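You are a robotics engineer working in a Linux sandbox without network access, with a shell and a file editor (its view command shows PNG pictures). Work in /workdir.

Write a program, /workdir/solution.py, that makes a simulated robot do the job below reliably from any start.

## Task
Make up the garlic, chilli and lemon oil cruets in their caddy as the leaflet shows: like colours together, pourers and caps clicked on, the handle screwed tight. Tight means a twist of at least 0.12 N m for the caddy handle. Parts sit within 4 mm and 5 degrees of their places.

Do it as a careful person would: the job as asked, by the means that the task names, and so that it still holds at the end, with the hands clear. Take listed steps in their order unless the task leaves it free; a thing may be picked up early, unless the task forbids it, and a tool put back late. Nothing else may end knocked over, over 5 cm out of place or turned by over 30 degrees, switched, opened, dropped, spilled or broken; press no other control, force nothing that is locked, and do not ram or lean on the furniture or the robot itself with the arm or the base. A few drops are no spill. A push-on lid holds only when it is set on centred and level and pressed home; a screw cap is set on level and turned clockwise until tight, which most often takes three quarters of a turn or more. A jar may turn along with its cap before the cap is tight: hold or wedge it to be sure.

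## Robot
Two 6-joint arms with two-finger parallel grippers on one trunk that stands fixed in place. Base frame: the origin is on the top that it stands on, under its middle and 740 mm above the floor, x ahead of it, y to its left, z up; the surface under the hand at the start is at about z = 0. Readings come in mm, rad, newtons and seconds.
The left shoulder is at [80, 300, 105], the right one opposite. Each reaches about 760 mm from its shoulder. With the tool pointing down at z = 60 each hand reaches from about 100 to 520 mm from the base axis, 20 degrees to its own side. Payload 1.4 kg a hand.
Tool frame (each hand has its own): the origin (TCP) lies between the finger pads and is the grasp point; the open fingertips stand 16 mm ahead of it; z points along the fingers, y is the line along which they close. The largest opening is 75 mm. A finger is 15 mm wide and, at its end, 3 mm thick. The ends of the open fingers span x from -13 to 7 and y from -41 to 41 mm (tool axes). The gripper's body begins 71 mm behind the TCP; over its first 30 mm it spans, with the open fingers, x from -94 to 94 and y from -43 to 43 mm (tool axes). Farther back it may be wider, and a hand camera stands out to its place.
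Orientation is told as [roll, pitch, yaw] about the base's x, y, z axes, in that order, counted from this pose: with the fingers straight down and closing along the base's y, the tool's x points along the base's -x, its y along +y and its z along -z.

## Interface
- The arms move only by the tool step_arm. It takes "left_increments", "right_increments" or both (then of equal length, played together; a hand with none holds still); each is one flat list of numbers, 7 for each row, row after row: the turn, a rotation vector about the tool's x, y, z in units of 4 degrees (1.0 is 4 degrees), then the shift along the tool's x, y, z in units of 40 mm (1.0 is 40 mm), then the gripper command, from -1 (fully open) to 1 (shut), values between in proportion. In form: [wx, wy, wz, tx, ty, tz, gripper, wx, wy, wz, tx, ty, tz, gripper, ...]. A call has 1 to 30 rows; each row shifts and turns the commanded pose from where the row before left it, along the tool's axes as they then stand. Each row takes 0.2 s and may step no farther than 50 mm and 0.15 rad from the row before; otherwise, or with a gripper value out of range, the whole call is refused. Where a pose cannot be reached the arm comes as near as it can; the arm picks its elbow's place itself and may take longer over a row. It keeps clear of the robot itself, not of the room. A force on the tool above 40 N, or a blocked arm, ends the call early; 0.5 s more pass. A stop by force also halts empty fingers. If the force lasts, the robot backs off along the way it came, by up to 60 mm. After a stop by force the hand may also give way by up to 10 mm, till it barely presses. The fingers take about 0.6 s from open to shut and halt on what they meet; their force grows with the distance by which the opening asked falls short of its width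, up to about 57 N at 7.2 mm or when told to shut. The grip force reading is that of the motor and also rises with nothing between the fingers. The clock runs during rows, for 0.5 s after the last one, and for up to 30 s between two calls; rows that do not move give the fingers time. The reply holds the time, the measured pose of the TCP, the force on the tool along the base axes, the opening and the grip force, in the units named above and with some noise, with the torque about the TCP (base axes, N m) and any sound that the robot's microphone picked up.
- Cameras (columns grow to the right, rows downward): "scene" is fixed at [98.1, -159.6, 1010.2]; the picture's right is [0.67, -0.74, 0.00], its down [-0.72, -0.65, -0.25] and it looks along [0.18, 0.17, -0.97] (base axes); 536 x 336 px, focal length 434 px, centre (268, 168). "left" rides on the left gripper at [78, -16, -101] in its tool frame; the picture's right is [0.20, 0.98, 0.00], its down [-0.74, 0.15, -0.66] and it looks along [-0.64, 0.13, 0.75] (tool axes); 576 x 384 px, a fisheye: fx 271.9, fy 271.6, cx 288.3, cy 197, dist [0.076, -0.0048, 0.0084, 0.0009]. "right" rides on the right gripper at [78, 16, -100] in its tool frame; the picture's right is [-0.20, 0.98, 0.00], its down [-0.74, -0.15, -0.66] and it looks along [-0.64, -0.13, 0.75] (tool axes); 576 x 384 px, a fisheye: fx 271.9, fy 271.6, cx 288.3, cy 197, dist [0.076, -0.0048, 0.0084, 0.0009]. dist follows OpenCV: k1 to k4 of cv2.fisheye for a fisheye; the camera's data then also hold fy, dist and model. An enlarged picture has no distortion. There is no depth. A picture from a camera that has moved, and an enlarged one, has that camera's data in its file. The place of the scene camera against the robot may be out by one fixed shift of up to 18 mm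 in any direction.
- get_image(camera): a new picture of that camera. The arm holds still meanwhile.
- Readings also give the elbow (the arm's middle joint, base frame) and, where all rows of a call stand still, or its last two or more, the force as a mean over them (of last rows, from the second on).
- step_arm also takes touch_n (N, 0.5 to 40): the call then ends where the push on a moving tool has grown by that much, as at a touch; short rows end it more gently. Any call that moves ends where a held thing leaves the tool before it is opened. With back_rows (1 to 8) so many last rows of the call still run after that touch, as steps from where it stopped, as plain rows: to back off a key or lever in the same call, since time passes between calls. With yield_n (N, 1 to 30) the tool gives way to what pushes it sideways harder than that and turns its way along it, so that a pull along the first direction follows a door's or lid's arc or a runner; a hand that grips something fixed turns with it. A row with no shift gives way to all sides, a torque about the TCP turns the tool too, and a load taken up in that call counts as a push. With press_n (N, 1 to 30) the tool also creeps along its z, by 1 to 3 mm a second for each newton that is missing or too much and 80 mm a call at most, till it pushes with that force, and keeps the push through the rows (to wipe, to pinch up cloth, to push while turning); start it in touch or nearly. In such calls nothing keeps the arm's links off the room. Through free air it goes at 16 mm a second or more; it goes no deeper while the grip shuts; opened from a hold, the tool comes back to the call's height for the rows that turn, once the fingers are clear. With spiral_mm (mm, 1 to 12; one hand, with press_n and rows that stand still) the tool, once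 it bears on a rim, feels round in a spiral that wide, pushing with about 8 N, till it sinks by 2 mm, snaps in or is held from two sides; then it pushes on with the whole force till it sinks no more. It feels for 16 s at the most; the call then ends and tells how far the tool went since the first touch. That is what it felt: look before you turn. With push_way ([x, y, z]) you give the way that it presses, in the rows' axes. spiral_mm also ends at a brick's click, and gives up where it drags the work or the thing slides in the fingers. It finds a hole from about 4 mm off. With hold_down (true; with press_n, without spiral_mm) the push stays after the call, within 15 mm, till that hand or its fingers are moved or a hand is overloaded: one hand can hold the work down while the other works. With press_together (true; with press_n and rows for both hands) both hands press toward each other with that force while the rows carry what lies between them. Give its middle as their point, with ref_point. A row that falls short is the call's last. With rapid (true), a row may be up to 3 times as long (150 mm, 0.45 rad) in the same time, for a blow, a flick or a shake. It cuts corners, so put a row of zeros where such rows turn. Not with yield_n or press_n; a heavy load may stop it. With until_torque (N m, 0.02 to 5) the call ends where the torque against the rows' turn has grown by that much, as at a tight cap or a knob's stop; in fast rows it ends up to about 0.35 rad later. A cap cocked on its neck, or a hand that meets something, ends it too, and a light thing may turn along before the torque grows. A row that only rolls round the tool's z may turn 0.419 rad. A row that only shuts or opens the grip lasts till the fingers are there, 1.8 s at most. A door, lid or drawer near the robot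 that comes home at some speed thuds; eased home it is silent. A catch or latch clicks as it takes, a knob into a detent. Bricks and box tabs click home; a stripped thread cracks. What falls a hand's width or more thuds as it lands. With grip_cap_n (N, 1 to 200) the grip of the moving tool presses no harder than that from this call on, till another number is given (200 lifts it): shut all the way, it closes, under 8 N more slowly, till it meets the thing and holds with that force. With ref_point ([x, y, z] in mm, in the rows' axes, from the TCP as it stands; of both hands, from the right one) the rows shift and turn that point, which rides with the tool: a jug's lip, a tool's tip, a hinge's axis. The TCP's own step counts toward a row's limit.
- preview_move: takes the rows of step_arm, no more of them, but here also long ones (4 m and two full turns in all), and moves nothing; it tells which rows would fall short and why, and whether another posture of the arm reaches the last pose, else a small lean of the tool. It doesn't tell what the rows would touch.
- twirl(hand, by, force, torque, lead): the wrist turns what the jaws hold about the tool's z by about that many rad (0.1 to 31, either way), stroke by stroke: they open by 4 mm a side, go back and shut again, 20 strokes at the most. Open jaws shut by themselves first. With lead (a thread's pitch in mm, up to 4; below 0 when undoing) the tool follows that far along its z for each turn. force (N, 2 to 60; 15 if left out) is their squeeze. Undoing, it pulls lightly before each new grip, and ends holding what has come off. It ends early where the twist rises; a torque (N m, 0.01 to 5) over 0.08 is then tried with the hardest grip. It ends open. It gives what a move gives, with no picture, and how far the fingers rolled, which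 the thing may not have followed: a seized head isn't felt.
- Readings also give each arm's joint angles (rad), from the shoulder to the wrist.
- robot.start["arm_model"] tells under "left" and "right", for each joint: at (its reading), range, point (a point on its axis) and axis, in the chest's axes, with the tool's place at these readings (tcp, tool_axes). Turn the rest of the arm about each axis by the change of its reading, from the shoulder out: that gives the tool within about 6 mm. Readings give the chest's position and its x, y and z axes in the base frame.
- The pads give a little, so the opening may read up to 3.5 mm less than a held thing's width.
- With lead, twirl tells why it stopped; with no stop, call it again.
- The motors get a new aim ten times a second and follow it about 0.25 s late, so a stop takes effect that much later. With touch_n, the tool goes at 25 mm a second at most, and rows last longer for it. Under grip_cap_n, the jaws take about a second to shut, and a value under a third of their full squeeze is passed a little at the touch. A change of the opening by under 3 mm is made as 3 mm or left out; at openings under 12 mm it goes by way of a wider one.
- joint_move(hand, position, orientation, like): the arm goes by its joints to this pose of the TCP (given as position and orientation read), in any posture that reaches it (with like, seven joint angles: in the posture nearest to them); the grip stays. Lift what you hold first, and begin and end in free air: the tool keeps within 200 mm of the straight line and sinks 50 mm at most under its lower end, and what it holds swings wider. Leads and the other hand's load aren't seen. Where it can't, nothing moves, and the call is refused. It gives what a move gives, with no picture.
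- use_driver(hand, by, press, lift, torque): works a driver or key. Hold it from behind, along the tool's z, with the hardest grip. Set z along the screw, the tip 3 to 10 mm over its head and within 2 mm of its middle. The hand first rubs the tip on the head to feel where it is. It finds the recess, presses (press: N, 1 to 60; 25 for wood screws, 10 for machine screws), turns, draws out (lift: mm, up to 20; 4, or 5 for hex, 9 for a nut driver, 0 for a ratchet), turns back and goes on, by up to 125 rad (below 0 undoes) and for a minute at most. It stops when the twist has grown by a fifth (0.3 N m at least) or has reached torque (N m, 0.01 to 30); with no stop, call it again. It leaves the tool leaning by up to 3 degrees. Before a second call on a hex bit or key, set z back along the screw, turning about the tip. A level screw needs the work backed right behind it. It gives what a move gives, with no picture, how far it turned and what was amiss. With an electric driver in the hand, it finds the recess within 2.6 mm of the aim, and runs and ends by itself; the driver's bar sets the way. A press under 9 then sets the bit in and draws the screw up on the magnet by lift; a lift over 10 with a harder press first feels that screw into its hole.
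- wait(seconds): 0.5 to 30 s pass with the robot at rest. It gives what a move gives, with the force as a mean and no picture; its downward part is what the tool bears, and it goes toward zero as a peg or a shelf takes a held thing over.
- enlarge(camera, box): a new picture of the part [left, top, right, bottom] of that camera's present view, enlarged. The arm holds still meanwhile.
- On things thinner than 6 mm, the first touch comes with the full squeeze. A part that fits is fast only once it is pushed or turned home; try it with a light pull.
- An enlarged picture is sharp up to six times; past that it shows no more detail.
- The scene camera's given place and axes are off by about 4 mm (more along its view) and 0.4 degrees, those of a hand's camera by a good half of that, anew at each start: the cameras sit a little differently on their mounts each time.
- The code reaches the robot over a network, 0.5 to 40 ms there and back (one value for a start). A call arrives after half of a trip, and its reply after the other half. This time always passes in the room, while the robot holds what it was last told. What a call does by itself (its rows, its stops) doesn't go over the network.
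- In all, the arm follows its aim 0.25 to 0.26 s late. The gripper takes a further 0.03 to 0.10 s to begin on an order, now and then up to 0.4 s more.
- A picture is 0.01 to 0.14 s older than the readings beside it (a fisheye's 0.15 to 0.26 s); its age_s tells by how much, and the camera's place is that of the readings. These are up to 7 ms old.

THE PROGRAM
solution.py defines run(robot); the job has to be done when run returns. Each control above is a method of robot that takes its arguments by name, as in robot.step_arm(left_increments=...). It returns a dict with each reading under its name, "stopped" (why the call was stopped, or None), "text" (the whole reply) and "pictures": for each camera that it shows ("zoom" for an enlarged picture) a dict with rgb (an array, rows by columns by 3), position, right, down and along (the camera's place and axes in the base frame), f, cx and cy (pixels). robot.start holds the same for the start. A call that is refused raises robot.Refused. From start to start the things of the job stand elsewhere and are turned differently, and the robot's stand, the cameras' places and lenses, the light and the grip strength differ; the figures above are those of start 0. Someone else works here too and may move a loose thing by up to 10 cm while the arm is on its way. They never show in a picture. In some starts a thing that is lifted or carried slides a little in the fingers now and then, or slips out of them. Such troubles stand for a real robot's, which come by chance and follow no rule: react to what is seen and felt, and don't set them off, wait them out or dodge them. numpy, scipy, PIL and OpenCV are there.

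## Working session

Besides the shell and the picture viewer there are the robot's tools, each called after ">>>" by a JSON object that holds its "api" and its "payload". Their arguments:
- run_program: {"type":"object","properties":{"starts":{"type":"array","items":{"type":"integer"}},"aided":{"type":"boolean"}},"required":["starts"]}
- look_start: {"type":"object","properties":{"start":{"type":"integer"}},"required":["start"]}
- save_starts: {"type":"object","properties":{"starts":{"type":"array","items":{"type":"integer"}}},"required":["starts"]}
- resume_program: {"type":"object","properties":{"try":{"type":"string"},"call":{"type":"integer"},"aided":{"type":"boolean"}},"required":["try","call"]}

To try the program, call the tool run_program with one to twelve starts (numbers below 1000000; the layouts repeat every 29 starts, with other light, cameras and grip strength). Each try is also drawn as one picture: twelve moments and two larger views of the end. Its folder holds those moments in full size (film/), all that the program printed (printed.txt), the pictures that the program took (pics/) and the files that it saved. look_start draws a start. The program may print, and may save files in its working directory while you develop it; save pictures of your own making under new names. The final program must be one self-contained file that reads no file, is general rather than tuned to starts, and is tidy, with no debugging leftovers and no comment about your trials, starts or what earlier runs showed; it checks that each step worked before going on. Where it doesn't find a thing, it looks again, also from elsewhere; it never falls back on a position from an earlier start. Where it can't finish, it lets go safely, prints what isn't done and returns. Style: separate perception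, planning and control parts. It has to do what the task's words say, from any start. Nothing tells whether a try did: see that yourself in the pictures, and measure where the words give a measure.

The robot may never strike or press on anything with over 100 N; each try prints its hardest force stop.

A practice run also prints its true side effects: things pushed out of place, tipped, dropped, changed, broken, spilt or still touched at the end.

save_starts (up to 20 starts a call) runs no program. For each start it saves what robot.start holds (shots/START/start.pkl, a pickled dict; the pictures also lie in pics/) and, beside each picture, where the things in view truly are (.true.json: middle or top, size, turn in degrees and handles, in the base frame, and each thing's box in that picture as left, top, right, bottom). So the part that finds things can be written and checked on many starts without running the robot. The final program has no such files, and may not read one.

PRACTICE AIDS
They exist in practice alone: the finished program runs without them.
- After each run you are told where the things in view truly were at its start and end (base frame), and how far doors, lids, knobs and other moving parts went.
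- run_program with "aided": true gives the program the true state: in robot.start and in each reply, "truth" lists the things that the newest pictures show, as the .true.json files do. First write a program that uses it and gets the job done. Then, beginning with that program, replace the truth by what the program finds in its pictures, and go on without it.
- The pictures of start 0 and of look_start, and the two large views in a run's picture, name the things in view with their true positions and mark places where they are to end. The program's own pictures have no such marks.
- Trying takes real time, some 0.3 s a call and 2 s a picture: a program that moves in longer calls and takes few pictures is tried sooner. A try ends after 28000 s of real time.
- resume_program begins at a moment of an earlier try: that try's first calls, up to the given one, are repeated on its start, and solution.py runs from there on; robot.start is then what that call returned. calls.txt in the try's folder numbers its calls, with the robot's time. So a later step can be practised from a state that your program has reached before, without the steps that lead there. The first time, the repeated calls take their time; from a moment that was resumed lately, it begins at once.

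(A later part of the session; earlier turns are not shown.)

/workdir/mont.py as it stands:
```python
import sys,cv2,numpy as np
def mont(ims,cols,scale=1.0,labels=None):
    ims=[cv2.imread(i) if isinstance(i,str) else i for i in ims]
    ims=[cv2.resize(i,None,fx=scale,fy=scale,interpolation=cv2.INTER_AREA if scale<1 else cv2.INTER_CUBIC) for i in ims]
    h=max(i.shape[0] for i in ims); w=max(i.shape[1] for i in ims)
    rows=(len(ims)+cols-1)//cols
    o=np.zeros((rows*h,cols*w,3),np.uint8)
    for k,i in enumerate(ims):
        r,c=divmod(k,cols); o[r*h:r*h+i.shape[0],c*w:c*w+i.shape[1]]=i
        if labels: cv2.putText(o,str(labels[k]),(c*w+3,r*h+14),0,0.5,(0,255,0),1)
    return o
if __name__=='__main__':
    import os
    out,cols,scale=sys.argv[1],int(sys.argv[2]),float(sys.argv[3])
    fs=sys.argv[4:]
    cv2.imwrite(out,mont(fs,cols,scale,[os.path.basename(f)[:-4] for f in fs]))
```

View /workdir/view/a.png

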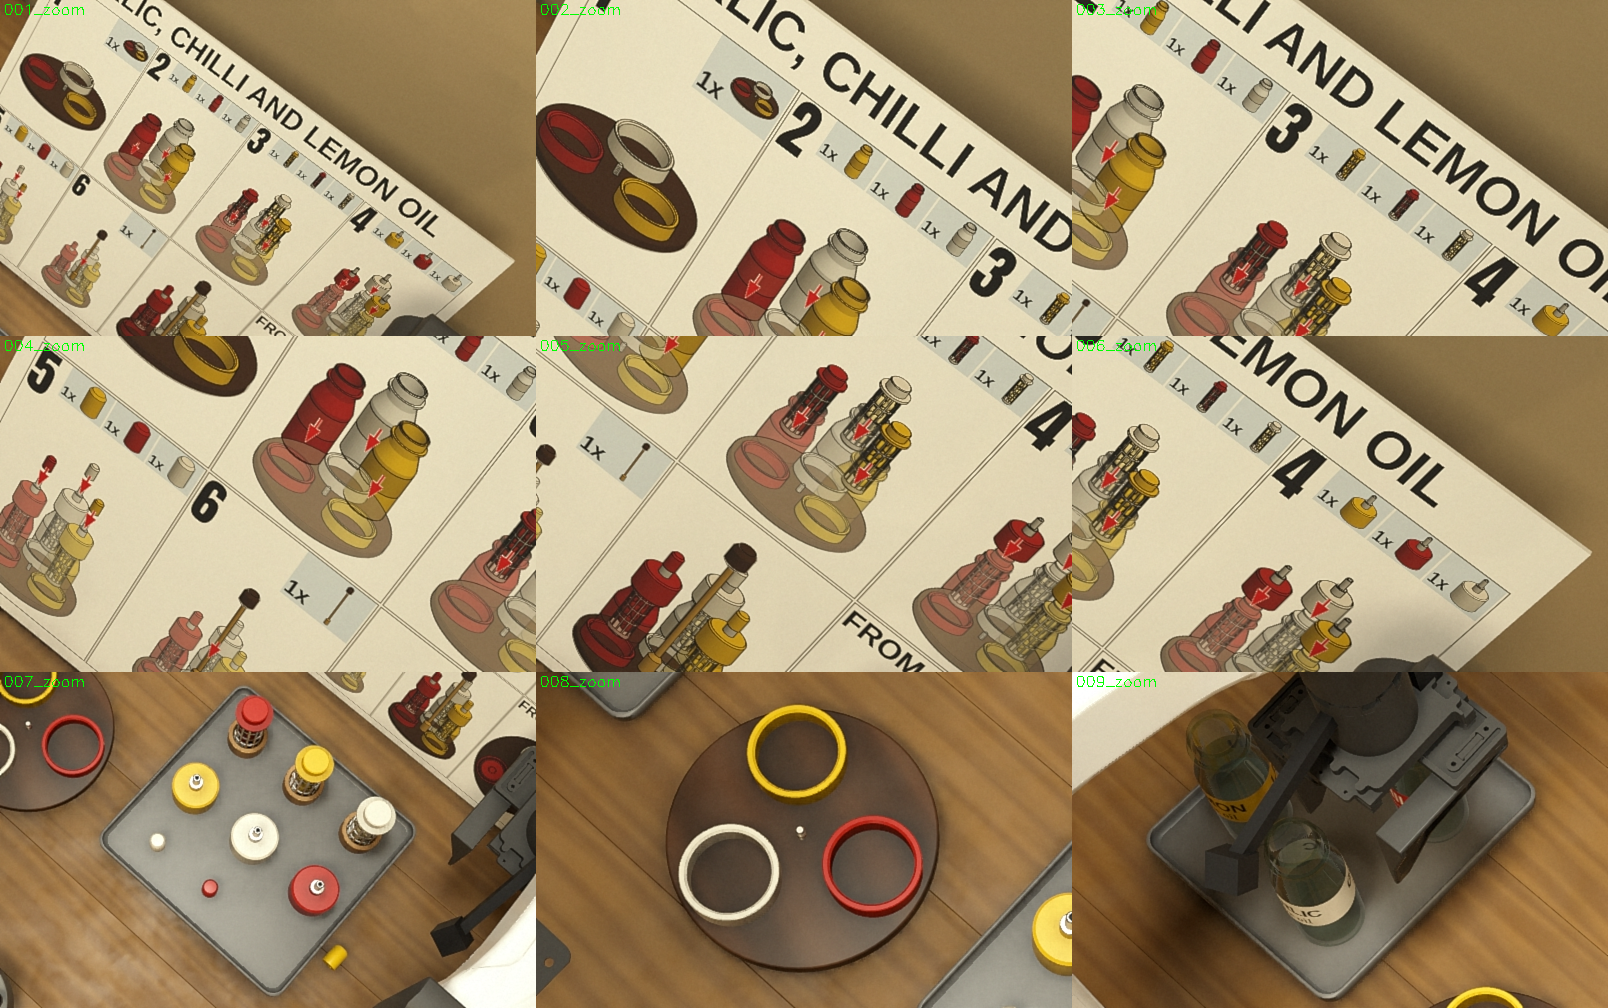

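View /workdir/view/b.png

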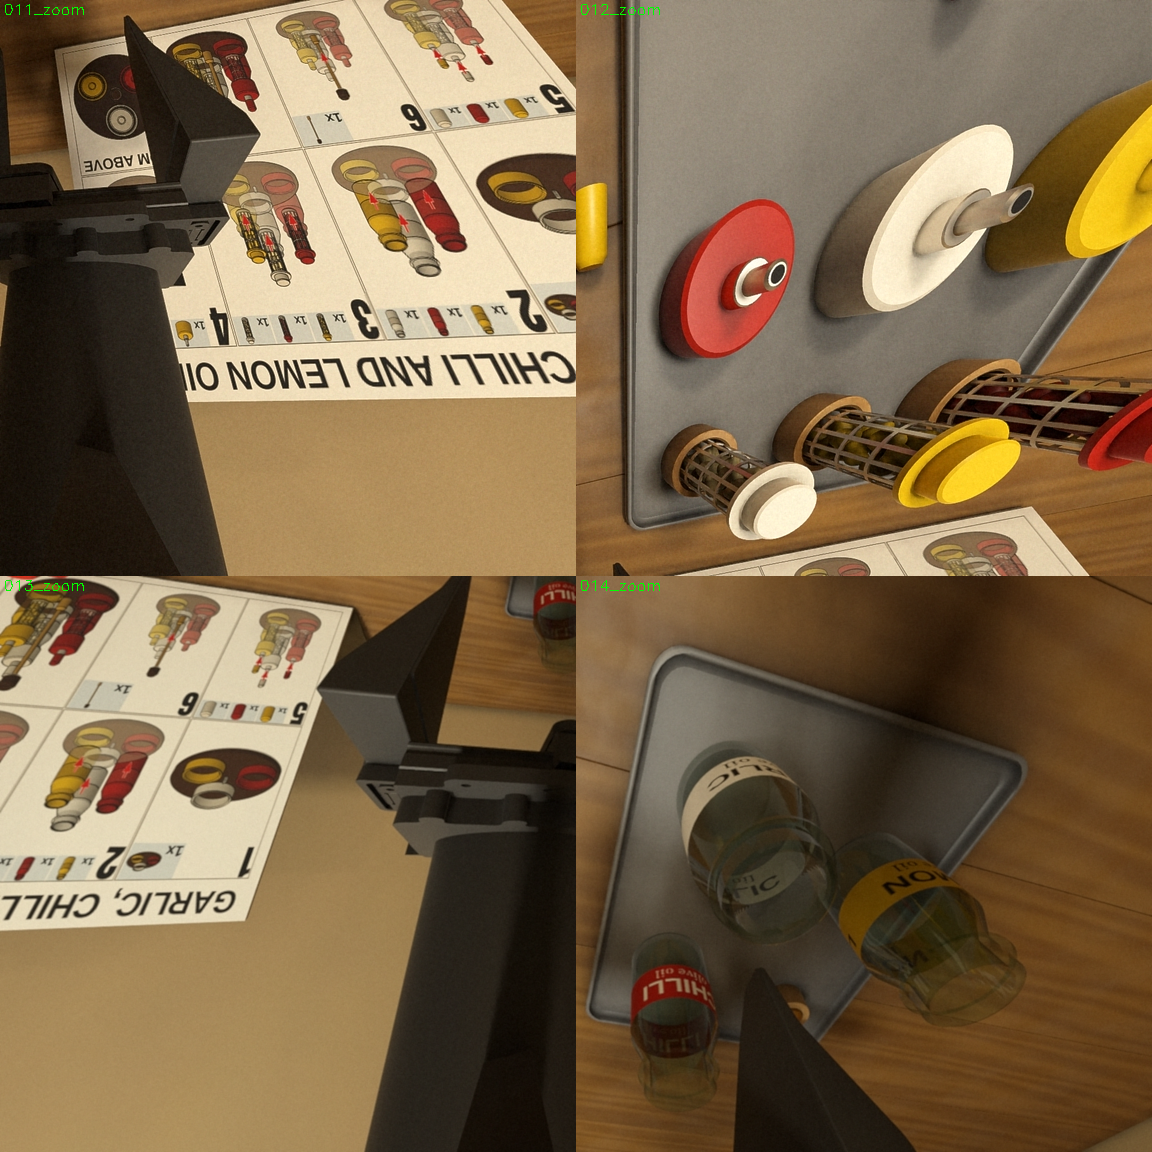

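```bash
cd /workdir; python3 - <<'E'
import json,pickle,numpy as np
short={'cruet caddy':'caddy','garlic oil cruet':'Cw','chilli oil cruet':'Cr','lemon oil cruet':'Cy','garlic infuser':'Iw','chilli infuser':'Ir','lemon infuser':'Iy','white pourer':'Pw','red pourer':'Pr','yellow pourer':'Py','white spout cap':'Kw','red spout cap':'Kr','yellow spout cap':'Ky','caddy handle':'H','cruet tray':'ct','pourer tray':'pt'}
sizes=set()
for s in range(29):
    T=json.load(open(f'shots/{s}/pics/000_scene.true.json'))['things']
    d={short.get(t['name'],t['name']):t for t in T}
    for k,t in d.items(): sizes.add((k,tuple(t['size'])))
    print(s,' '.join(f"{k}({d[k]['centre'][0]:.0f},{d[k]['centre'][1]:.0f}"+(f",z{d[k]['centre'][2]:.0f},y{d[k]['yaw']:.0f},t{d[k]['tilt']}" if d[k]['tilt'] else (f",y{d[k]['yaw']:.0f}" if k in('caddy','ct','pt') else ''))+")" for k in sorted(d)))
print(sorted(sizes))
for s in range(29):
    st=pickle.load(open(f'shots/{s}/start.pkl','rb'))
    p=st['pictures']['scene']
    print(s,p['position'],p['along'],p['right'],p['f'],st['left_position'],st['right_position'],st['chest position'], st['pictures']['left']['f'])
E
python3 mont.py view/a.png 3 1 shots/{2,3,4,5,6,7,8,9,10,11,12,13}/pics/000_scene.png
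```

```text
0 Cr(388,338) Cw(276,337) Cy(297,436) H(402,437) Ir(390,-30) Iw(390,-180) Iy(390,-105) Kr(246,-105) Kw(246,-35) Ky(279,-241,z7,y-93,t90) Pr(312,-183) Pw(312,-105) Py(312,-27) caddy(247,145,y76) ct(338,386,y-89) pt(320,-105,y-90)
1 Cr(370,337) Cw(258,337) Cy(280,435) H(385,435) Ir(390,-30) Iw(390,-180) Iy(390,-105) Kr(246,-105) Kw(246,-35) Ky(248,-149,z12,y-61,t90) Pr(312,-183) Pw(312,-105) Py(312,-27) caddy(251,138,y-3) ct(320,385,y-90) pt(320,-105,y-90)
2 Cr(318,284) Cw(206,289) Cy(233,386) H(337,381) Ir(340,-80) Iw(340,-230) Iy(340,-155) Kr(196,-155) Kw(196,-85) Ky(173,-227,z12,y168,t90) Pr(262,-233) Pw(262,-155) Py(262,-77) caddy(183,116,y0) ct(270,334,y-93) leaflet(543,-165)
3 Cr(370,337) Cw(258,337) Cy(280,435) H(385,435) Ir(390,-30) Iw(390,-180) Iy(390,-105) Kr(246,-105) Kw(246,-35) Ky(223,-180,z12,y-144,t90) Pr(312,-183) Pw(312,-105) Py(312,-27) caddy(336,141,y-76) ct(320,385,y-90) leaflet(583,-192)
4 Cr(370,337) Cw(258,337) Cy(280,435) H(385,435) Ir(390,-30) Iw(390,-180) Iy(390,-105) Kr(246,-105) Kw(246,-35) Ky(235,-206,z12,y-35,t90) Pr(312,-183) Pw(312,-105) Py(312,-27) caddy(294,166,y103) ct(320,385,y-90) pt(320,-105,y-90)
5 Cr(370,287) Cw(258,287) Cy(280,385) H(385,385) Ir(390,-80) Iw(390,-230) Iy(390,-155) Kr(246,-155) Kw(246,-85) Ky(222,-247,z12,y-114,t90) Pr(312,-233) Pw(312,-155) Py(312,-77) caddy(372,93,y-20) ct(320,335,y-90) pt(320,-155,y-90)
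6 Cr(371,326) Cw(259,337) Cy(290,432) H(395,423) Ir(390,-30) Iw(390,-180) Iy(390,-105) Kr(246,-105) Kw(246,-35) Ky(270,-263,z7,y-102,t90) Pr(312,-183) Pw(312,-105) Py(312,-27) caddy(301,136,y179) ct(326,379,y-95) leaflet(582,-182)
7 Cr(387,250) Cw(276,238) Cy(287,338) H(391,349) Ir(390,-130) Iw(390,-280) Iy(390,-205) Kr(246,-205) Kw(246,-135) Ky(222,-279,z12,y113,t90) Pr(312,-283) Pw(312,-205) Py(312,-127) caddy(279,53,y-166) ct(332,292,y-84) pt(320,-205,y-90)
8 Cr(327,300) Cw(217,285) Cy(227,385) H(331,398) Ir(340,-80) Iw(340,-230) Iy(340,-155) Kr(196,-155) Kw(196,-85) Ky(220,-312,z7,y90,t90) Pr(262,-233) Pw(262,-155) Py(262,-77) caddy(287,92,y-107) ct(272,341,y-83) leaflet(533,-208)
9 Cr(370,337) Cw(258,337) Cy(280,435) H(385,435) Ir(390,-30) Iw(390,-180) Iy(390,-105) Kr(246,-105) Kw(246,-35) Ky(193,-184,z7,y-175,t90) Pr(312,-183) Pw(312,-105) Py(312,-27) caddy(276,152,y-29) ct(320,385,y-90) leaflet(585,-191)
10 Cr(363,258) Cw(252,274) Cy(288,368) H(392,353) Ir(390,-80) Iw(390,-230) Iy(390,-155) Kr(246,-155) Kw(246,-85) Ky(246,-255,z12,y-93,t90) Pr(312,-233) Pw(312,-155) Py(312,-77) caddy(318,66,y91) ct(321,313,y-98) pt(320,-155,y-90)
11 Cr(358,325) Cw(247,335) Cy(277,430) H(382,421) Ir(390,-30) Iw(390,-180) Iy(390,-105) Kr(246,-105) Kw(246,-35) Ky(237,-144,z12,y-52,t90) Pr(312,-183) Pw(312,-105) Py(312,-27) caddy(325,150,y-88) ct(313,377,y-95) pt(320,-105,y-90)
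12 Cr(368,320) Cw(258,341) Cy(298,433) H(401,413) Ir(385,-26) Iw(389,-176) Iy(387,-101) Kr(243,-105) Kw(241,-35) Ky(265,-137,z12,y51,t90) Pr(311,-181) Pw(309,-103) Py(307,-25) caddy(305,142,y176) ct(328,376,y-101) pt(317,-103,y-88)
13 Cr(374,342) Cw(262,342) Cy(284,440) H(389,440) Ir(390,-30) Iw(390,-180) Iy(390,-105) Kr(246,-105) Kw(246,-35) Ky(253,-194,z12,y35,t90) Pr(312,-183) Pw(312,-105) Py(312,-27) caddy(344,181,y-88) ct(324,390,y-90) pt(320,-105,y-90)
14 Cr(344,283) Cw(232,274) Cy(246,373) H(351,382) Ir(340,-80) Iw(340,-230) Iy(340,-155) Kr(196,-155) Kw(196,-85) Ky(179,-194,z12,y-115,t90) Pr(262,-233) Pw(262,-155) Py(262,-77) caddy(285,89,y-89) ct(290,327,y-85) pt(270,-155,y-90)
15 Cr(370,337) Cw(258,337) Cy(280,435) H(385,435) Ir(387,-45) Iw(384,-195) Iy(385,-120) Kr(241,-117) Kw(242,-47) Ky(254,-161,z12,y-94,t90) Pr(306,-197) Pw(307,-119) Py(309,-41) caddy(383,153,y109) ct(320,385,y-90) pt(315,-119,y-91)
16 Cr(328,324) Cw(216,322) Cy(236,421) H(341,423) Ir(340,-30) Iw(340,-180) Iy(340,-105) Kr(196,-105) Kw(196,-35) Ky(198,-241,z7,y-92,t90) Pr(262,-183) Pw(262,-105) Py(262,-27) caddy(228,148,y81) ct(277,372,y-89) leaflet(538,-121)
17 Cr(369,326) Cw(257,331) Cy(284,428) H(389,423) Ir(388,-35) Iw(388,-185) Iy(388,-110) Kr(244,-110) Kw(244,-40) Ky(258,-215,z11,y99,t90) Pr(310,-188) Pw(310,-110) Py(310,-32) caddy(325,140,y-101) ct(321,376,y-93) pt(318,-110,y-90)
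18 Cr(404,241) Cw(293,223) Cy(299,323) H(402,340) Ir(390,-130) Iw(390,-280) Iy(390,-205) Kr(246,-205) Kw(246,-135) Ky(246,-275) Pr(312,-283) Pw(312,-205) Py(312,-127) caddy(269,35,y-174) leaflet(601,-182) pt(320,-205,y-90)
19 Cr(367,337) Cw(255,340) Cy(280,438) H(385,434) Ir(389,-27) Iw(387,-177) Iy(388,-102) Kr(244,-100) Kw(245,-30) Ky(259,-183,z12,y19,t90) Pr(309,-179) Pw(310,-101) Py(311,-23) caddy(346,151,y101) ct(318,386,y-92) pt(318,-101,y-91)
20 Cr(373,339) Cw(261,341) Cy(284,438) H(389,437) Ir(384,-40) Iw(389,-190) Iy(386,-115) Kr(242,-119) Kw(240,-49) Ky(237,-157,z12,y-83,t90) Pr(311,-195) Pw(308,-117) Py(306,-39) caddy(241,164,y173) ct(324,388,y-91) pt(316,-117,y-88)
21 Cr(370,337) Cw(258,337) Cy(280,435) H(385,435) Ir(390,-30) Iw(390,-180) Iy(390,-105) Kr(246,-105) Kw(246,-35) Ky(218,-183,z12,y-42,t90) Pr(312,-183) Pw(312,-105) Py(312,-27) caddy(275,150,y58) ct(320,385,y-90) leaflet(579,-150)
22 Cr(385,44) Cw(275,25) Cy(280,125) H(384,143) Ir(387,-344) Iw(386,-494) Iy(387,-419) Kr(243,-418) Kw(243,-348) Ky(219,-520,z11,y165,t90) Pr(308,-496) Pw(309,-418) Py(309,-340) caddy(233,-155,y177) ct(328,82,y-80) pt(317,-418,y-90)
23 Cr(323,261) Cw(212,274) Cy(245,369) H(349,357) Ir(340,-80) Iw(340,-230) Iy(340,-155) Kr(196,-155) Kw(196,-85) Ky(185,-243,z12,y-120,t90) Pr(262,-233) Pw(262,-155) Py(262,-77) caddy(175,91,y3) ct(279,315,y-97) leaflet(534,-178)
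24 Cr(370,337) Cw(258,337) Cy(280,435) H(385,435) Ir(390,-30) Iw(390,-180) Iy(390,-105) Kr(246,-105) Kw(246,-35) Ky(225,-138,z12,y-174,t90) Pr(312,-183) Pw(312,-105) Py(312,-27) caddy(367,167,y-171) ct(320,385,y-90) pt(320,-105,y-90)
25 Cr(326,265) Cw(214,265) Cy(237,363) H(342,363) Ir(340,-80) Iw(340,-230) Iy(340,-155) Kr(196,-155) Kw(196,-85) Ky(142,-241,z7,y-16,t90) Pr(262,-233) Pw(262,-155) Py(262,-77) caddy(270,100,y-90) ct(277,313,y-90) leaflet(539,-189)
26 Cr(316,235) Cw(204,242) Cy(232,339) H(337,332) Ir(340,-130) Iw(340,-280) Iy(340,-205) Kr(196,-205) Kw(196,-135) Ky(199,-359,z7,y85,t90) Pr(262,-283) Pw(262,-205) Py(262,-127) caddy(192,47,y24) ct(269,286,y-94) leaflet(534,-188)
27 Cr(360,314) Cw(248,325) Cy(279,420) H(384,410) Ir(382,-42) Iw(384,-192) Iy(383,-117) Kr(239,-119) Kw(239,-49) Ky(215,-199,z11,y-13,t90) Pr(306,-196) Pw(305,-118) Py(304,-40) caddy(346,125,y-89) ct(314,367,y-95) leaflet(582,-180)
28 Cr(324,187) Cw(213,182) Cy(230,281) H(335,286) Ir(340,-180) Iw(340,-330) Iy(340,-255) Kr(196,-255) Kw(196,-185) Ky(201,-355,z12,y88,t90) Pr(262,-333) Pw(262,-255) Py(262,-177) caddy(181,-14,y-14) leaflet(538,-223) pt(270,-255,y-90)
[('Cr', (52.0, 52.0, 115.0)), ('Cw', (52.0, 52.0, 115.0)), ('Cy', (52.0, 52.0, 115.0)), ('H', (28.0, 28.0, 220.0)), ('Ir', (36.0, 36.0, 99.0)), ('Iw', (36.0, 36.0, 99.0)), ('Iy', (36.0, 36.0, 99.0)), ('Kr', (16.0, 16.0, 22.0)), ('Kw', (16.0, 16.0, 22.0)), ('Ky', (16.0, 16.0, 22.0)), ('Pr', (47.0, 47.0, 58.0)), ('Pw', (47.0, 47.0, 58.0)), ('Py', (47.0, 47.0, 58.0)), ('caddy', (176.0, 176.0, 30.0)), ('ct', (200.0, 230.0, 26.0)), ('leaflet', (420.0, 193.0, 265.0)), ('pt', (240.0, 230.0, 26.0))]
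0 [  98.1 -159.6 1010.2] [ 0.1828  0.1668 -0.9689] [ 0.6741 -0.7386  0.    ] 434.5 [303.9, 297.1, 146.7] [397.9, -297.0, 125.0] [-0.1, -0.0, 105.0] 271.9
1 [  60.7  170.1 1064.9] [ 0.2483 -0.0767 -0.9656] [-0.2951 -0.9555  0.    ] 406.2 [399.5, 298.0, 122.2] [397.8, -297.3, 120.4] [0.1, -0.2, 104.9] 271.9
2 [  15.5   32.5 1068. ] [ 0.1799  0.0192 -0.9835] [ 0.1061 -0.9944  0.    ] 461.6 [398.9, 296.9, 126.5] [397.1, -297.0, 119.7] [0.2, 0.0, 104.9] 271.9
3 [  15.3  144.7 1041.5] [ 0.3107 -0.0382 -0.9498] [-0.1221 -0.9925  0.    ] 461.6 [396.9, 296.8, 129.9] [397.7, -297.2, 121.0] [-0.2, 0.0, 105.2] 271.9
4 [-13.1 108.5 967. ] [ 0.3409 -0.0053 -0.9401] [-0.0156 -0.9999  0.    ] 461.6 [388.8, 220.4, 114.2] [397.4, -296.8, 121.2] [0.1, -0.1, 105.0] 271.9
5 [-47.5 635.8 747.8] [ 0.3655 -0.6297 -0.6855] [-0.8649 -0.502   0.    ] 405.7 [398.0, 296.9, 125.5] [396.6, -296.7, 118.4] [-0.1, -0.0, 105.0] 271.9
6 [-250.8  612.5  682.2] [ 0.5857 -0.5619 -0.5842] [-0.6923 -0.7216  0.    ] 461.6 [397.6, 297.3, 127.0] [398.8, -296.7, 127.5] [0.0, 0.1, 105.1] 271.9
7 [ 65.  485.6 891.3] [ 0.2306 -0.5068 -0.8307] [-0.9102 -0.4142  0.    ] 375.5 [299.4, 242.7, 131.4] [394.7, -296.8, 125.4] [-0.0, -0.1, 105.0] 271.9
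8 [-106.  168. 1001.] [ 0.4123 -0.1399 -0.9003] [-0.3213 -0.947   0.    ] 461.6 [398.1, 296.9, 122.2] [398.2, -297.0, 121.7] [-0.0, -0.0, 105.2] 271.9
9 [  -5.9  -55.2 1030.3] [ 0.2559  0.1096 -0.9605] [ 0.3936 -0.9193  0.    ] 461.6 [399.2, 297.2, 119.8] [398.1, -297.2, 119.2] [0.0, 0.1, 105.1] 271.9
10 [  31.7   55.8 1012.3] [ 0.267  -0.0988 -0.9586] [-0.3471 -0.9378  0.    ] 461.6 [298.2, 243.0, 132.2] [397.4, -297.3, 121.2] [-0.1, 0.0, 105.0] 271.9
11 [-166.9  605.2  723.3] [ 0.5005 -0.5656 -0.6554] [-0.7489 -0.6627  0.    ] 432.6 [398.2, 298.0, 103.8] [398.1, -297.7, 125.5] [0.1, -0.0, 105.0] 271.9
12 [-135.4  560.   777.4] [ 0.4756 -0.514  -0.7139] [-0.734  -0.6791  0.    ] 429.2 [397.0, 297.6, 114.6] [395.8, -296.9, 123.0] [0.0, 0.2, 105.1] 271.9
13 [  -9.   -58.1 1018.4] [ 0.2894  0.1013 -0.9518] [ 0.3305 -0.9438  0.    ] 461.6 [398.4, 296.8, 134.8] [398.7, -297.0, 126.6] [0.0, 0.0, 104.9] 271.9
14 [  65.6 -110.3  980.1] [ 0.191   0.1129 -0.9751] [ 0.5088 -0.8609  0.    ] 341.9 [398.6, 296.7, 110.7] [397.8, -297.3, 120.0] [-0.0, -0.1, 104.9] 271.9
15 [  75.5  -73.8 1018.3] [ 0.2165  0.1078 -0.9703] [ 0.4457 -0.8952  0.    ] 391.0 [396.9, 297.0, 127.2] [398.7, -297.6, 128.5] [0.0, -0.2, 105.0] 271.9
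16 [-118.2   68.8  995.1] [ 0.3729  0.012  -0.9278] [ 0.0323 -0.9995  0.    ] 461.6 [394.4, 296.9, 112.9] [398.4, -296.9, 119.2] [0.0, -0.0, 105.0] 271.9
17 [  93.1 -158.8  983. ] [ 0.204   0.1861 -0.9611] [ 0.6738 -0.7389  0.    ] 389.0 [397.2, 298.1, 104.1] [398.4, -297.4, 118.6] [-0.1, 0.0, 105.0] 271.9
18 [  40.3 -958.4  910.4] [ 0.2246  0.7533 -0.6181] [ 0.9583 -0.2857  0.    ] 461.6 [237.0, 460.6, 130.9] [397.7, -296.7, 124.2] [-0.0, -0.2, 105.0] 271.9
19 [  96.8 -198.3  972.8] [ 0.2146  0.241  -0.9465] [ 0.7468 -0.665   0.    ] 395.3 [396.3, 296.3, 112.9] [398.4, -296.6, 119.7] [-0.2, -0.1, 105.0] 271.9
20 [ -10.4  323.8 1007.6] [ 0.3388 -0.267  -0.9022] [-0.619  -0.7854  0.    ] 407.0 [387.9, 220.5, 123.9] [397.9, -297.3, 119.6] [0.0, -0.0, 105.1] 271.9
21 [-20.4 263.3 992.8] [ 0.3432 -0.1771 -0.9224] [-0.4584 -0.8887  0.    ] 461.6 [388.3, 220.5, 117.6] [398.3, -297.2, 119.9] [-0.0, -0.0, 105.0] 271.9
22 [-174.1  208.7  914.6] [ 0.466  -0.4296 -0.7735] [-0.6779 -0.7352  0.    ] 461.6 [397.1, 297.3, 113.6] [187.7, -628.0, 120.2] [0.1, -0.1, 105.0] 271.9
23 [ -99.1  167.5 1033. ] [ 0.3237 -0.1755 -0.9297] [-0.4766 -0.8791  0.    ] 461.6 [398.5, 298.5, 131.7] [398.0, -296.8, 123.0] [0.0, 0.1, 105.0] 271.9
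24 [-79.4 526.7 863.7] [ 0.4018 -0.4768 -0.7818] [-0.7647 -0.6444  0.    ] 394.9 [398.4, 298.4, 120.7] [397.6, -297.3, 120.8] [0.1, 0.0, 105.1] 271.9
25 [  -9.3  165.4 1010.1] [ 0.2815 -0.2003 -0.9384] [-0.5798 -0.8147  0.    ] 387.8 [395.0, 297.7, 118.6] [398.9, -296.8, 114.0] [0.0, -0.0, 105.0] 271.9
26 [-46.3 235.  986.9] [ 0.288  -0.3044 -0.908 ] [-0.7265 -0.6872  0.    ] 384.1 [396.7, 297.7, 122.9] [397.3, -297.6, 115.6] [-0.0, -0.3, 104.9] 271.9
27 [ 164.9 -824.8  340. ] [ 0.1977  0.951  -0.2376] [ 0.9791 -0.2035  0.    ] 461.6 [398.3, 296.7, 112.3] [397.9, -296.8, 121.0] [-0.3, 0.2, 105.0] 271.9
28 [-200.5  481.7  788.6] [ 0.4414 -0.5786 -0.6859] [-0.795  -0.6065  0.    ] 452.3 [396.0, 298.4, 117.9] [398.3, -297.1, 125.2] [0.1, -0.2, 104.9] 271.9
```

View /workdir/view/a.png

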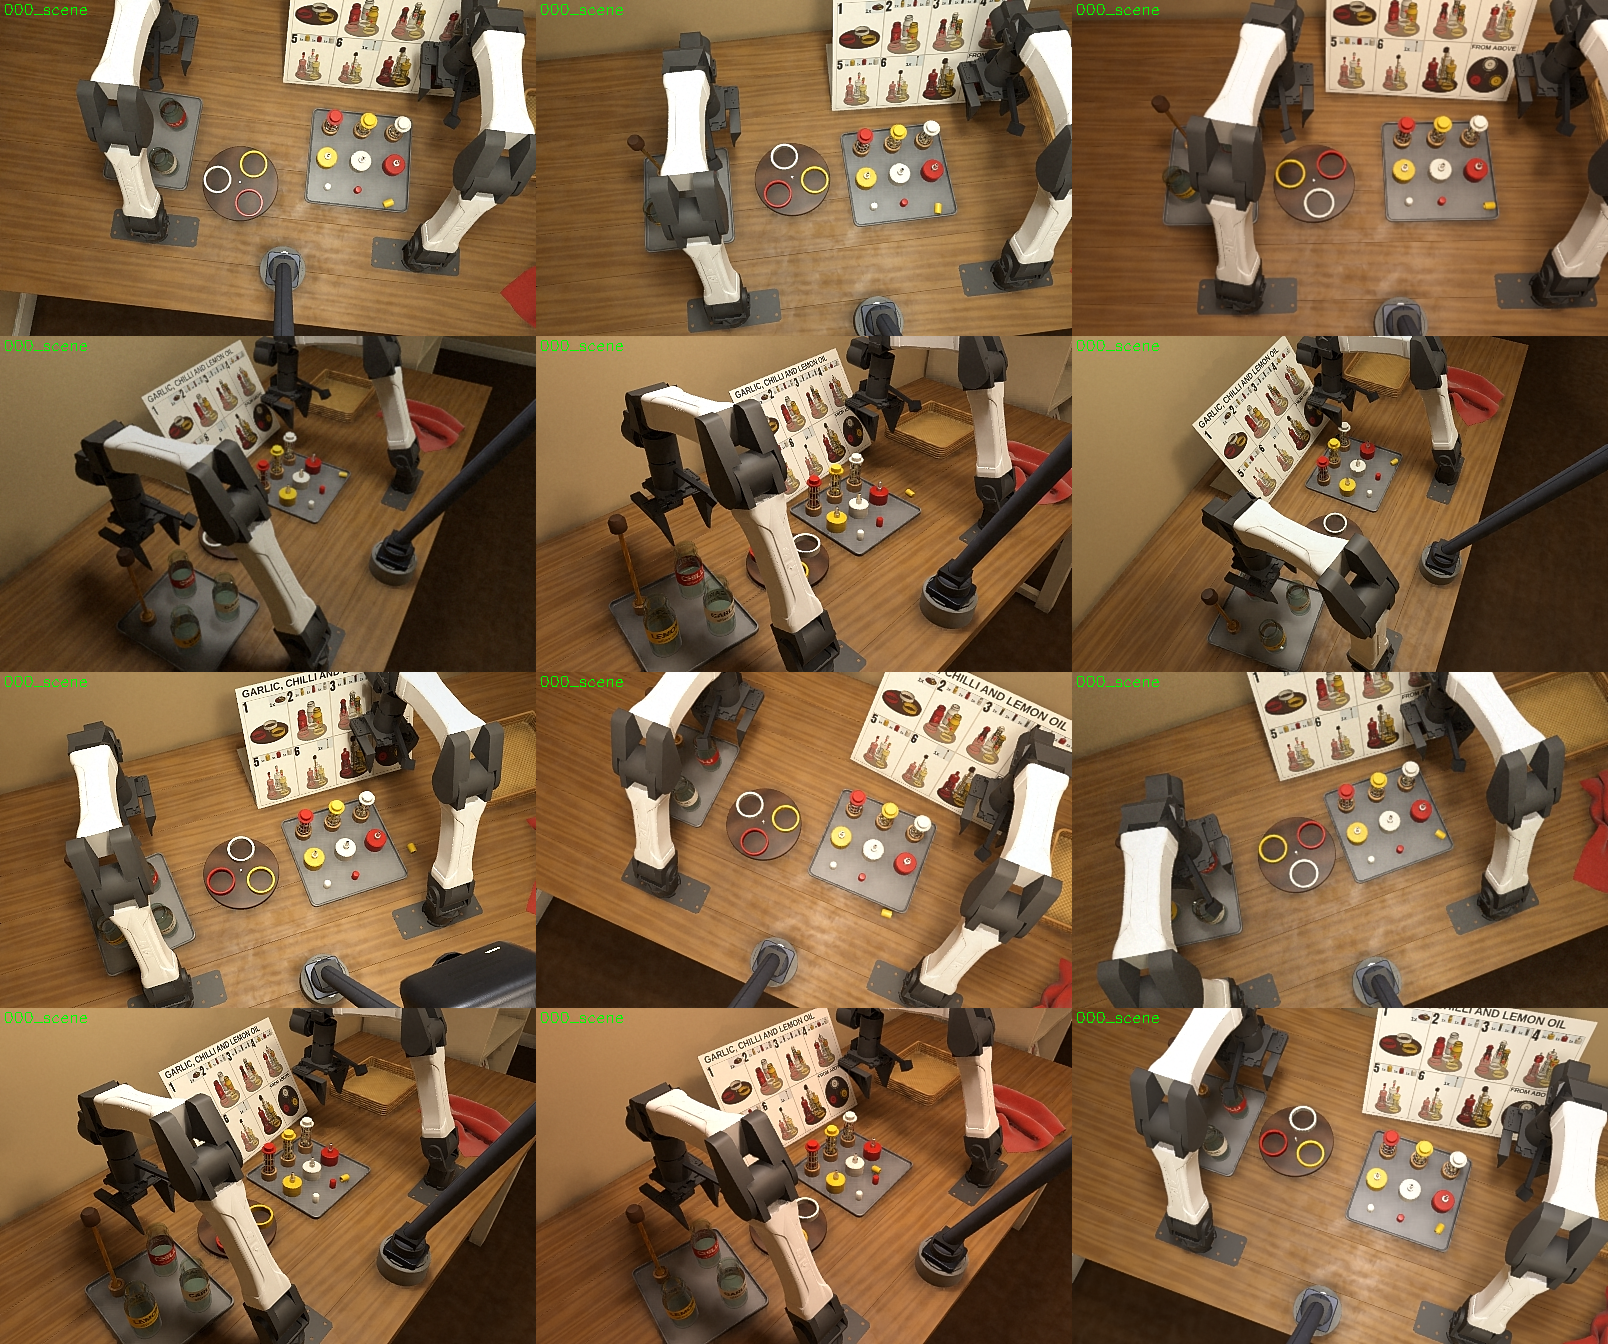

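```bash
cd /workdir; python3 mont.py view/a.png 3 1 shots/{14,15,16,17,18,19,20,21,22,23,24,25,26,27,28}/pics/000_scene.png; python3 mont.py view/b.png 3 1 shots/{1,5,7,18,22,27}/pics/000_left.png
```

```text
(no output)
```

View /workdir/view/a.png

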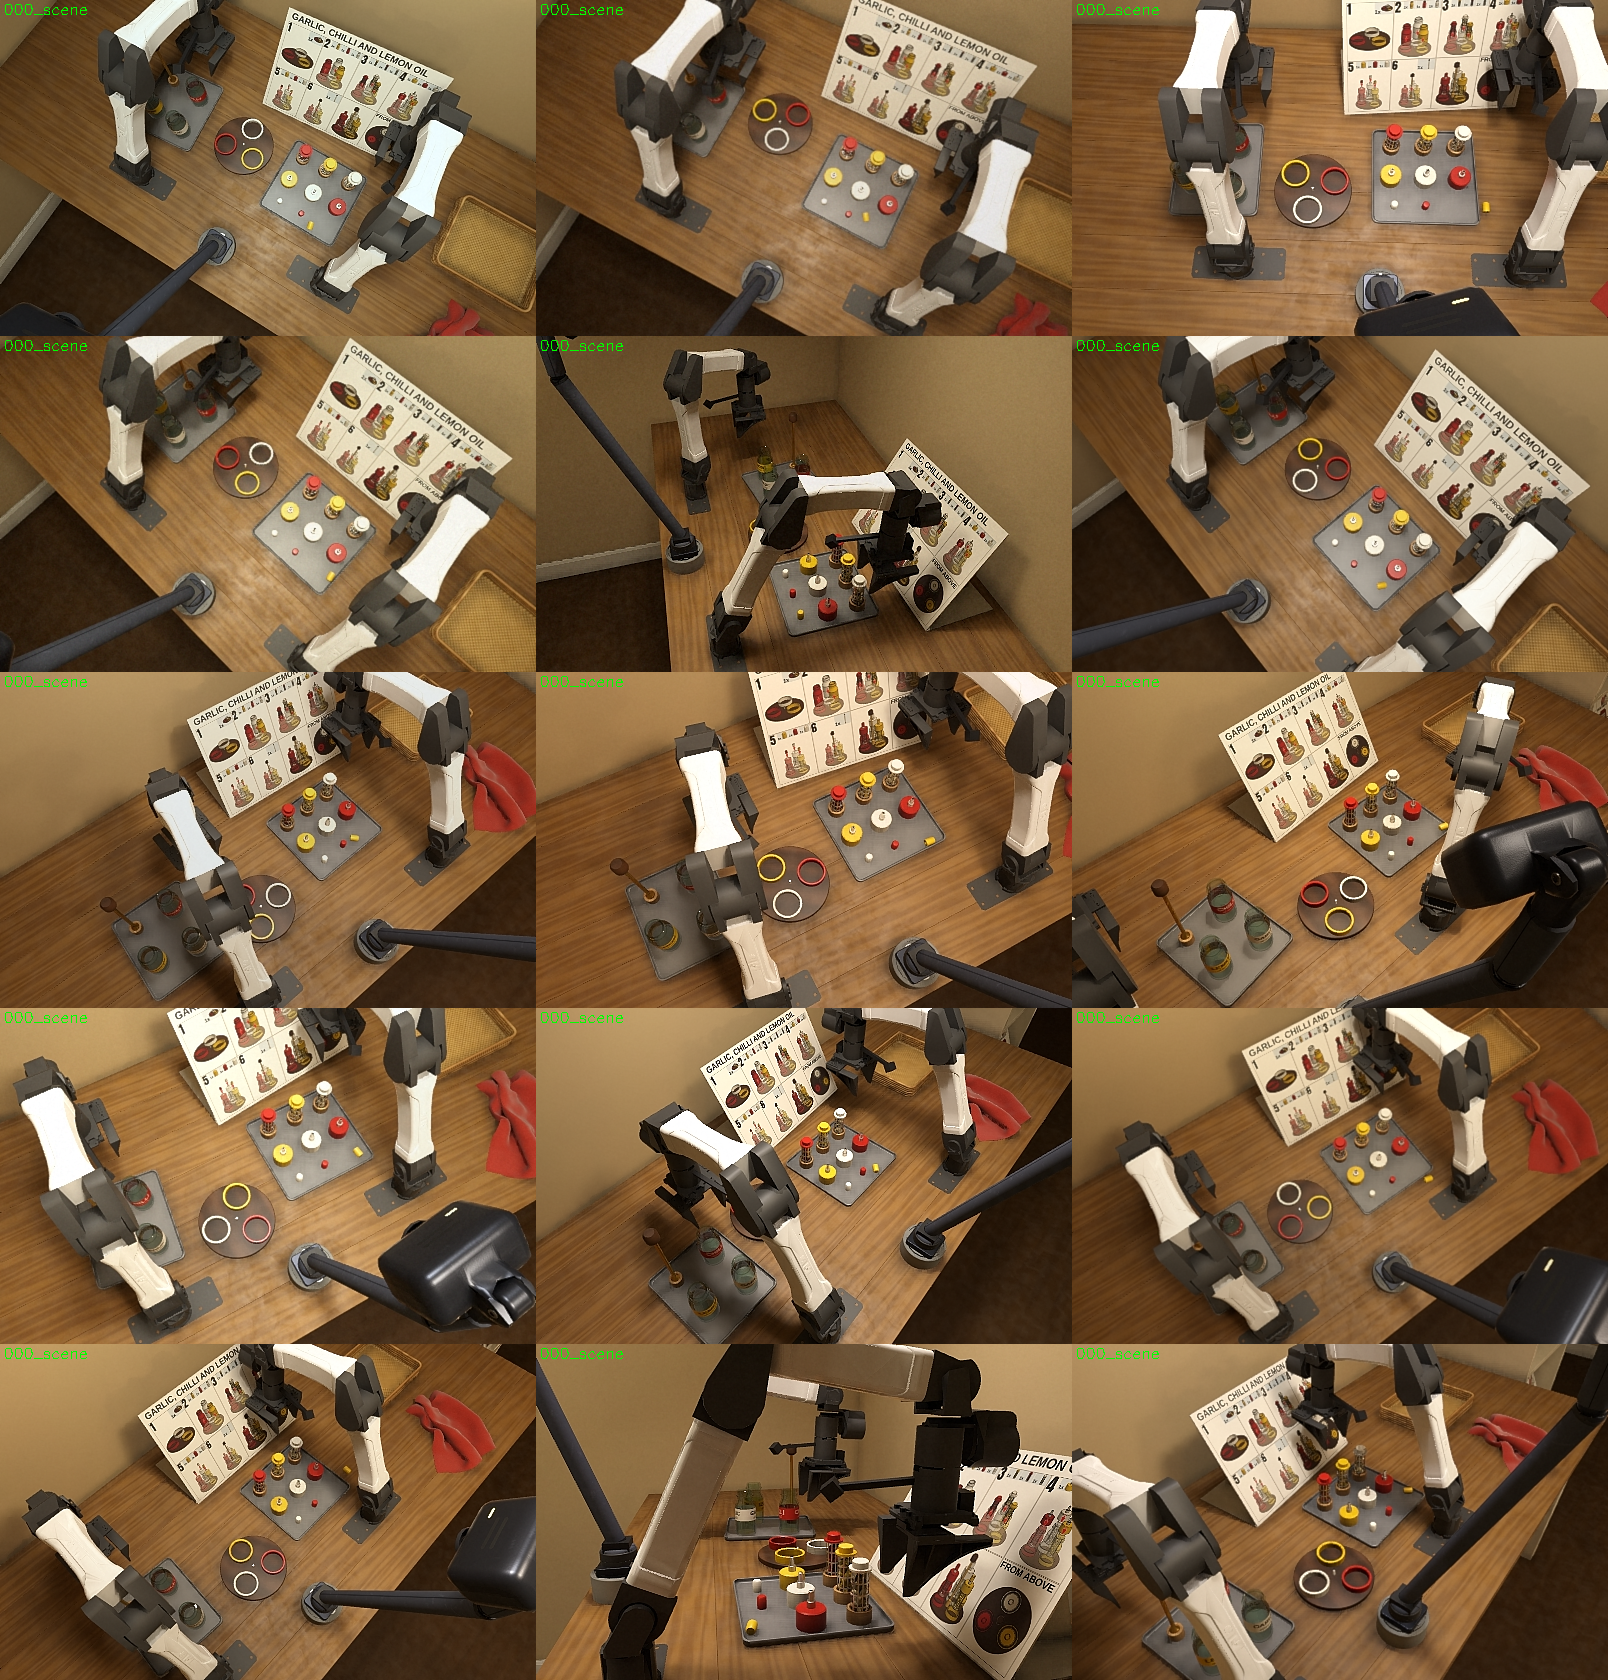

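View /workdir/view/b.png

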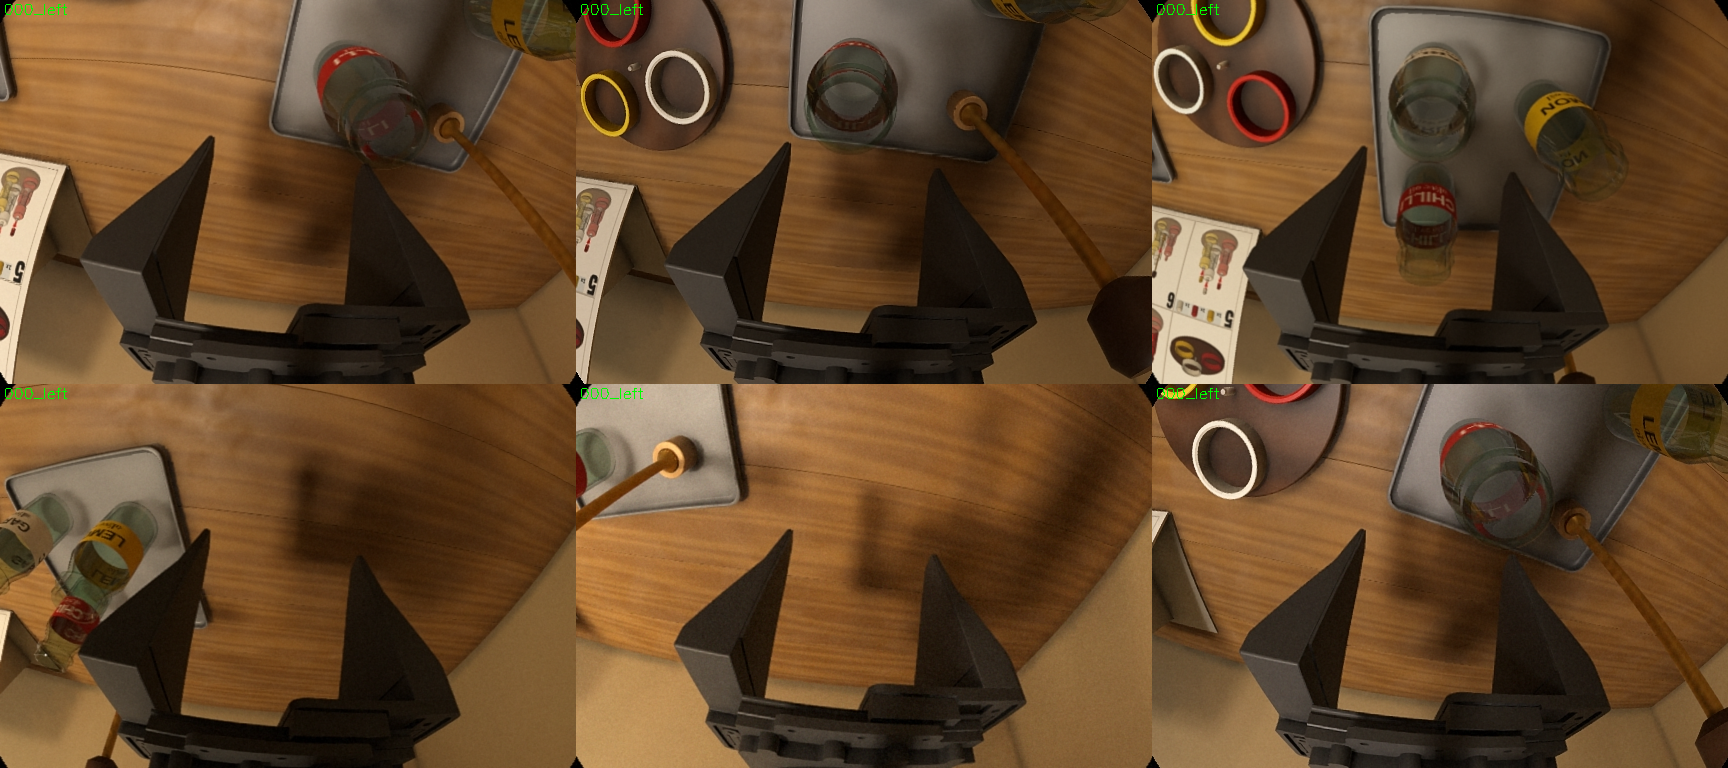

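```bash
cd /workdir
cat > kin.py <<'E'
import numpy as np
from scipy.spatial.transform import Rotation as Rot
R0=np.diag([-1.,1.,-1.])
def rv(v): return Rot.from_rotvec(v).as_matrix()
def logm(R): return Rot.from_matrix(R).as_rotvec()
def T_of(R,p):
    T=np.eye(4);T[:3,:3]=R;T[:3,3]=p;return T
def inv(T):
    return T_of(T[:3,:3].T,-T[:3,:3].T@T[:3,3])
def read_pose(r,h):
    return T_of(Rot.from_euler('xyz',r[h+'_orientation']).as_matrix()@R0,r[h+'_position'])
def tool(p,az=0,tilt=0,roll=0):
    return T_of(rv([0,0,np.radians(az)])@rv([0,-np.radians(tilt),0])@R0@rv([0,0,np.radians(roll)]),p)
J=[0,1,3,4,5,6]
class Chain:
    def __init__(s,start,h):
        m=start['arm_model'][h]
        s.q0=np.array(m['at'])[J]; s.lim=np.array(m['range'])[J]
        c=np.array([0,0,105.])
        s.pt=np.array(m['point'])[J]+c; s.ax=np.array(m['axis'])[J]; s.ax/=np.linalg.norm(s.ax,axis=1)[:,None]
        s.T0=T_of(Rot.from_matrix(np.array(m['tool_axes']).T).as_matrix(),np.array(m['tcp'])+c)
    def fk(s,q,full=False):
        T=np.eye(4);P=[];A=[]
        for i in range(6):
            P.append(T[:3,:3]@s.pt[i]+T[:3,3]);A.append(T[:3,:3]@s.ax[i])
            R=rv(s.ax[i]*(q[i]-s.q0[i])); T=T@T_of(R,s.pt[i]-R@s.pt[i])
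        T=T@s.T0
        return (T,np.array(P),np.array(A)) if full else T
    def ik(s,Tg,q):
        q=np.array(q,float)
        for it in range(60):
            T,P,A=s.fk(q,True)
            e=np.r_[Tg[:3,3]-T[:3,3],200*logm(Tg[:3,:3]@T[:3,:3].T)]
            if np.linalg.norm(e)<0.02: break
            Jm=np.vstack([np.cross(A,T[:3,3]-P).T,200*A.T])
            d=np.linalg.solve(Jm.T@Jm+25*np.eye(6),Jm.T@e)
            q=np.clip(q+d*min(1,0.4/np.abs(d).max()),s.lim[:,0],s.lim[:,1])
        return q,np.linalg.norm(e)
def rows_between(Ts,grip):
    out=[]
    for a,b in zip(Ts[:-1],Ts[1:]):
        D=inv(a)@b
        out+=list(logm(D[:3,:3])/np.radians(4))+list(D[:3,3]/40)+[grip]
    return [float(x) for x in out]
E
cat > solution.py <<'E'
import sys,os,pickle,time
sys.path.insert(0,'/workdir')
import numpy as np
def run(robot):
    print(os.getcwd(),os.listdir('.'),os.path.exists('/workdir/kin.py'),os.cpu_count())
    np.set_printoptions(precision=3,suppress=True,linewidth=200)
    def st(rows,**k):
        t=time.time()
        r=robot.step_arm(right_increments=[float(x) for x in np.ravel(rows)],**k)
        print(r['t'],r['right_position'],r['right_orientation'],r['right_ft_force'],r['right_joint angles'],r['stopped'],list(r['pictures']),round(time.time()-t,2))
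        return r
    z=[0,0,0,0,0,0,-1]
    r=st([z]);print(r['text']);print(r.keys())
    st([z]);st([z])
    for i in range(6): st([[0,0,0,0,0,-2/40,-1]])
    for i in range(6): st([[0,0,0,0,2/40,0,-1]])
    for i in range(6): st([[0,0,0,0,-2/40,0,-1]])
    for i in range(6): st([[0,0,0,2/40,0,0,-1]])
    for i in range(6): st([[0,0,0,-2/40,0,0,-1]])
    r=robot.preview_move(right_increments=[0,0,0,0,0,-3,-1]);print(r['text'])
    r=robot.wait(seconds=1);print(r['text'])
E
```

```text
(no output)
```

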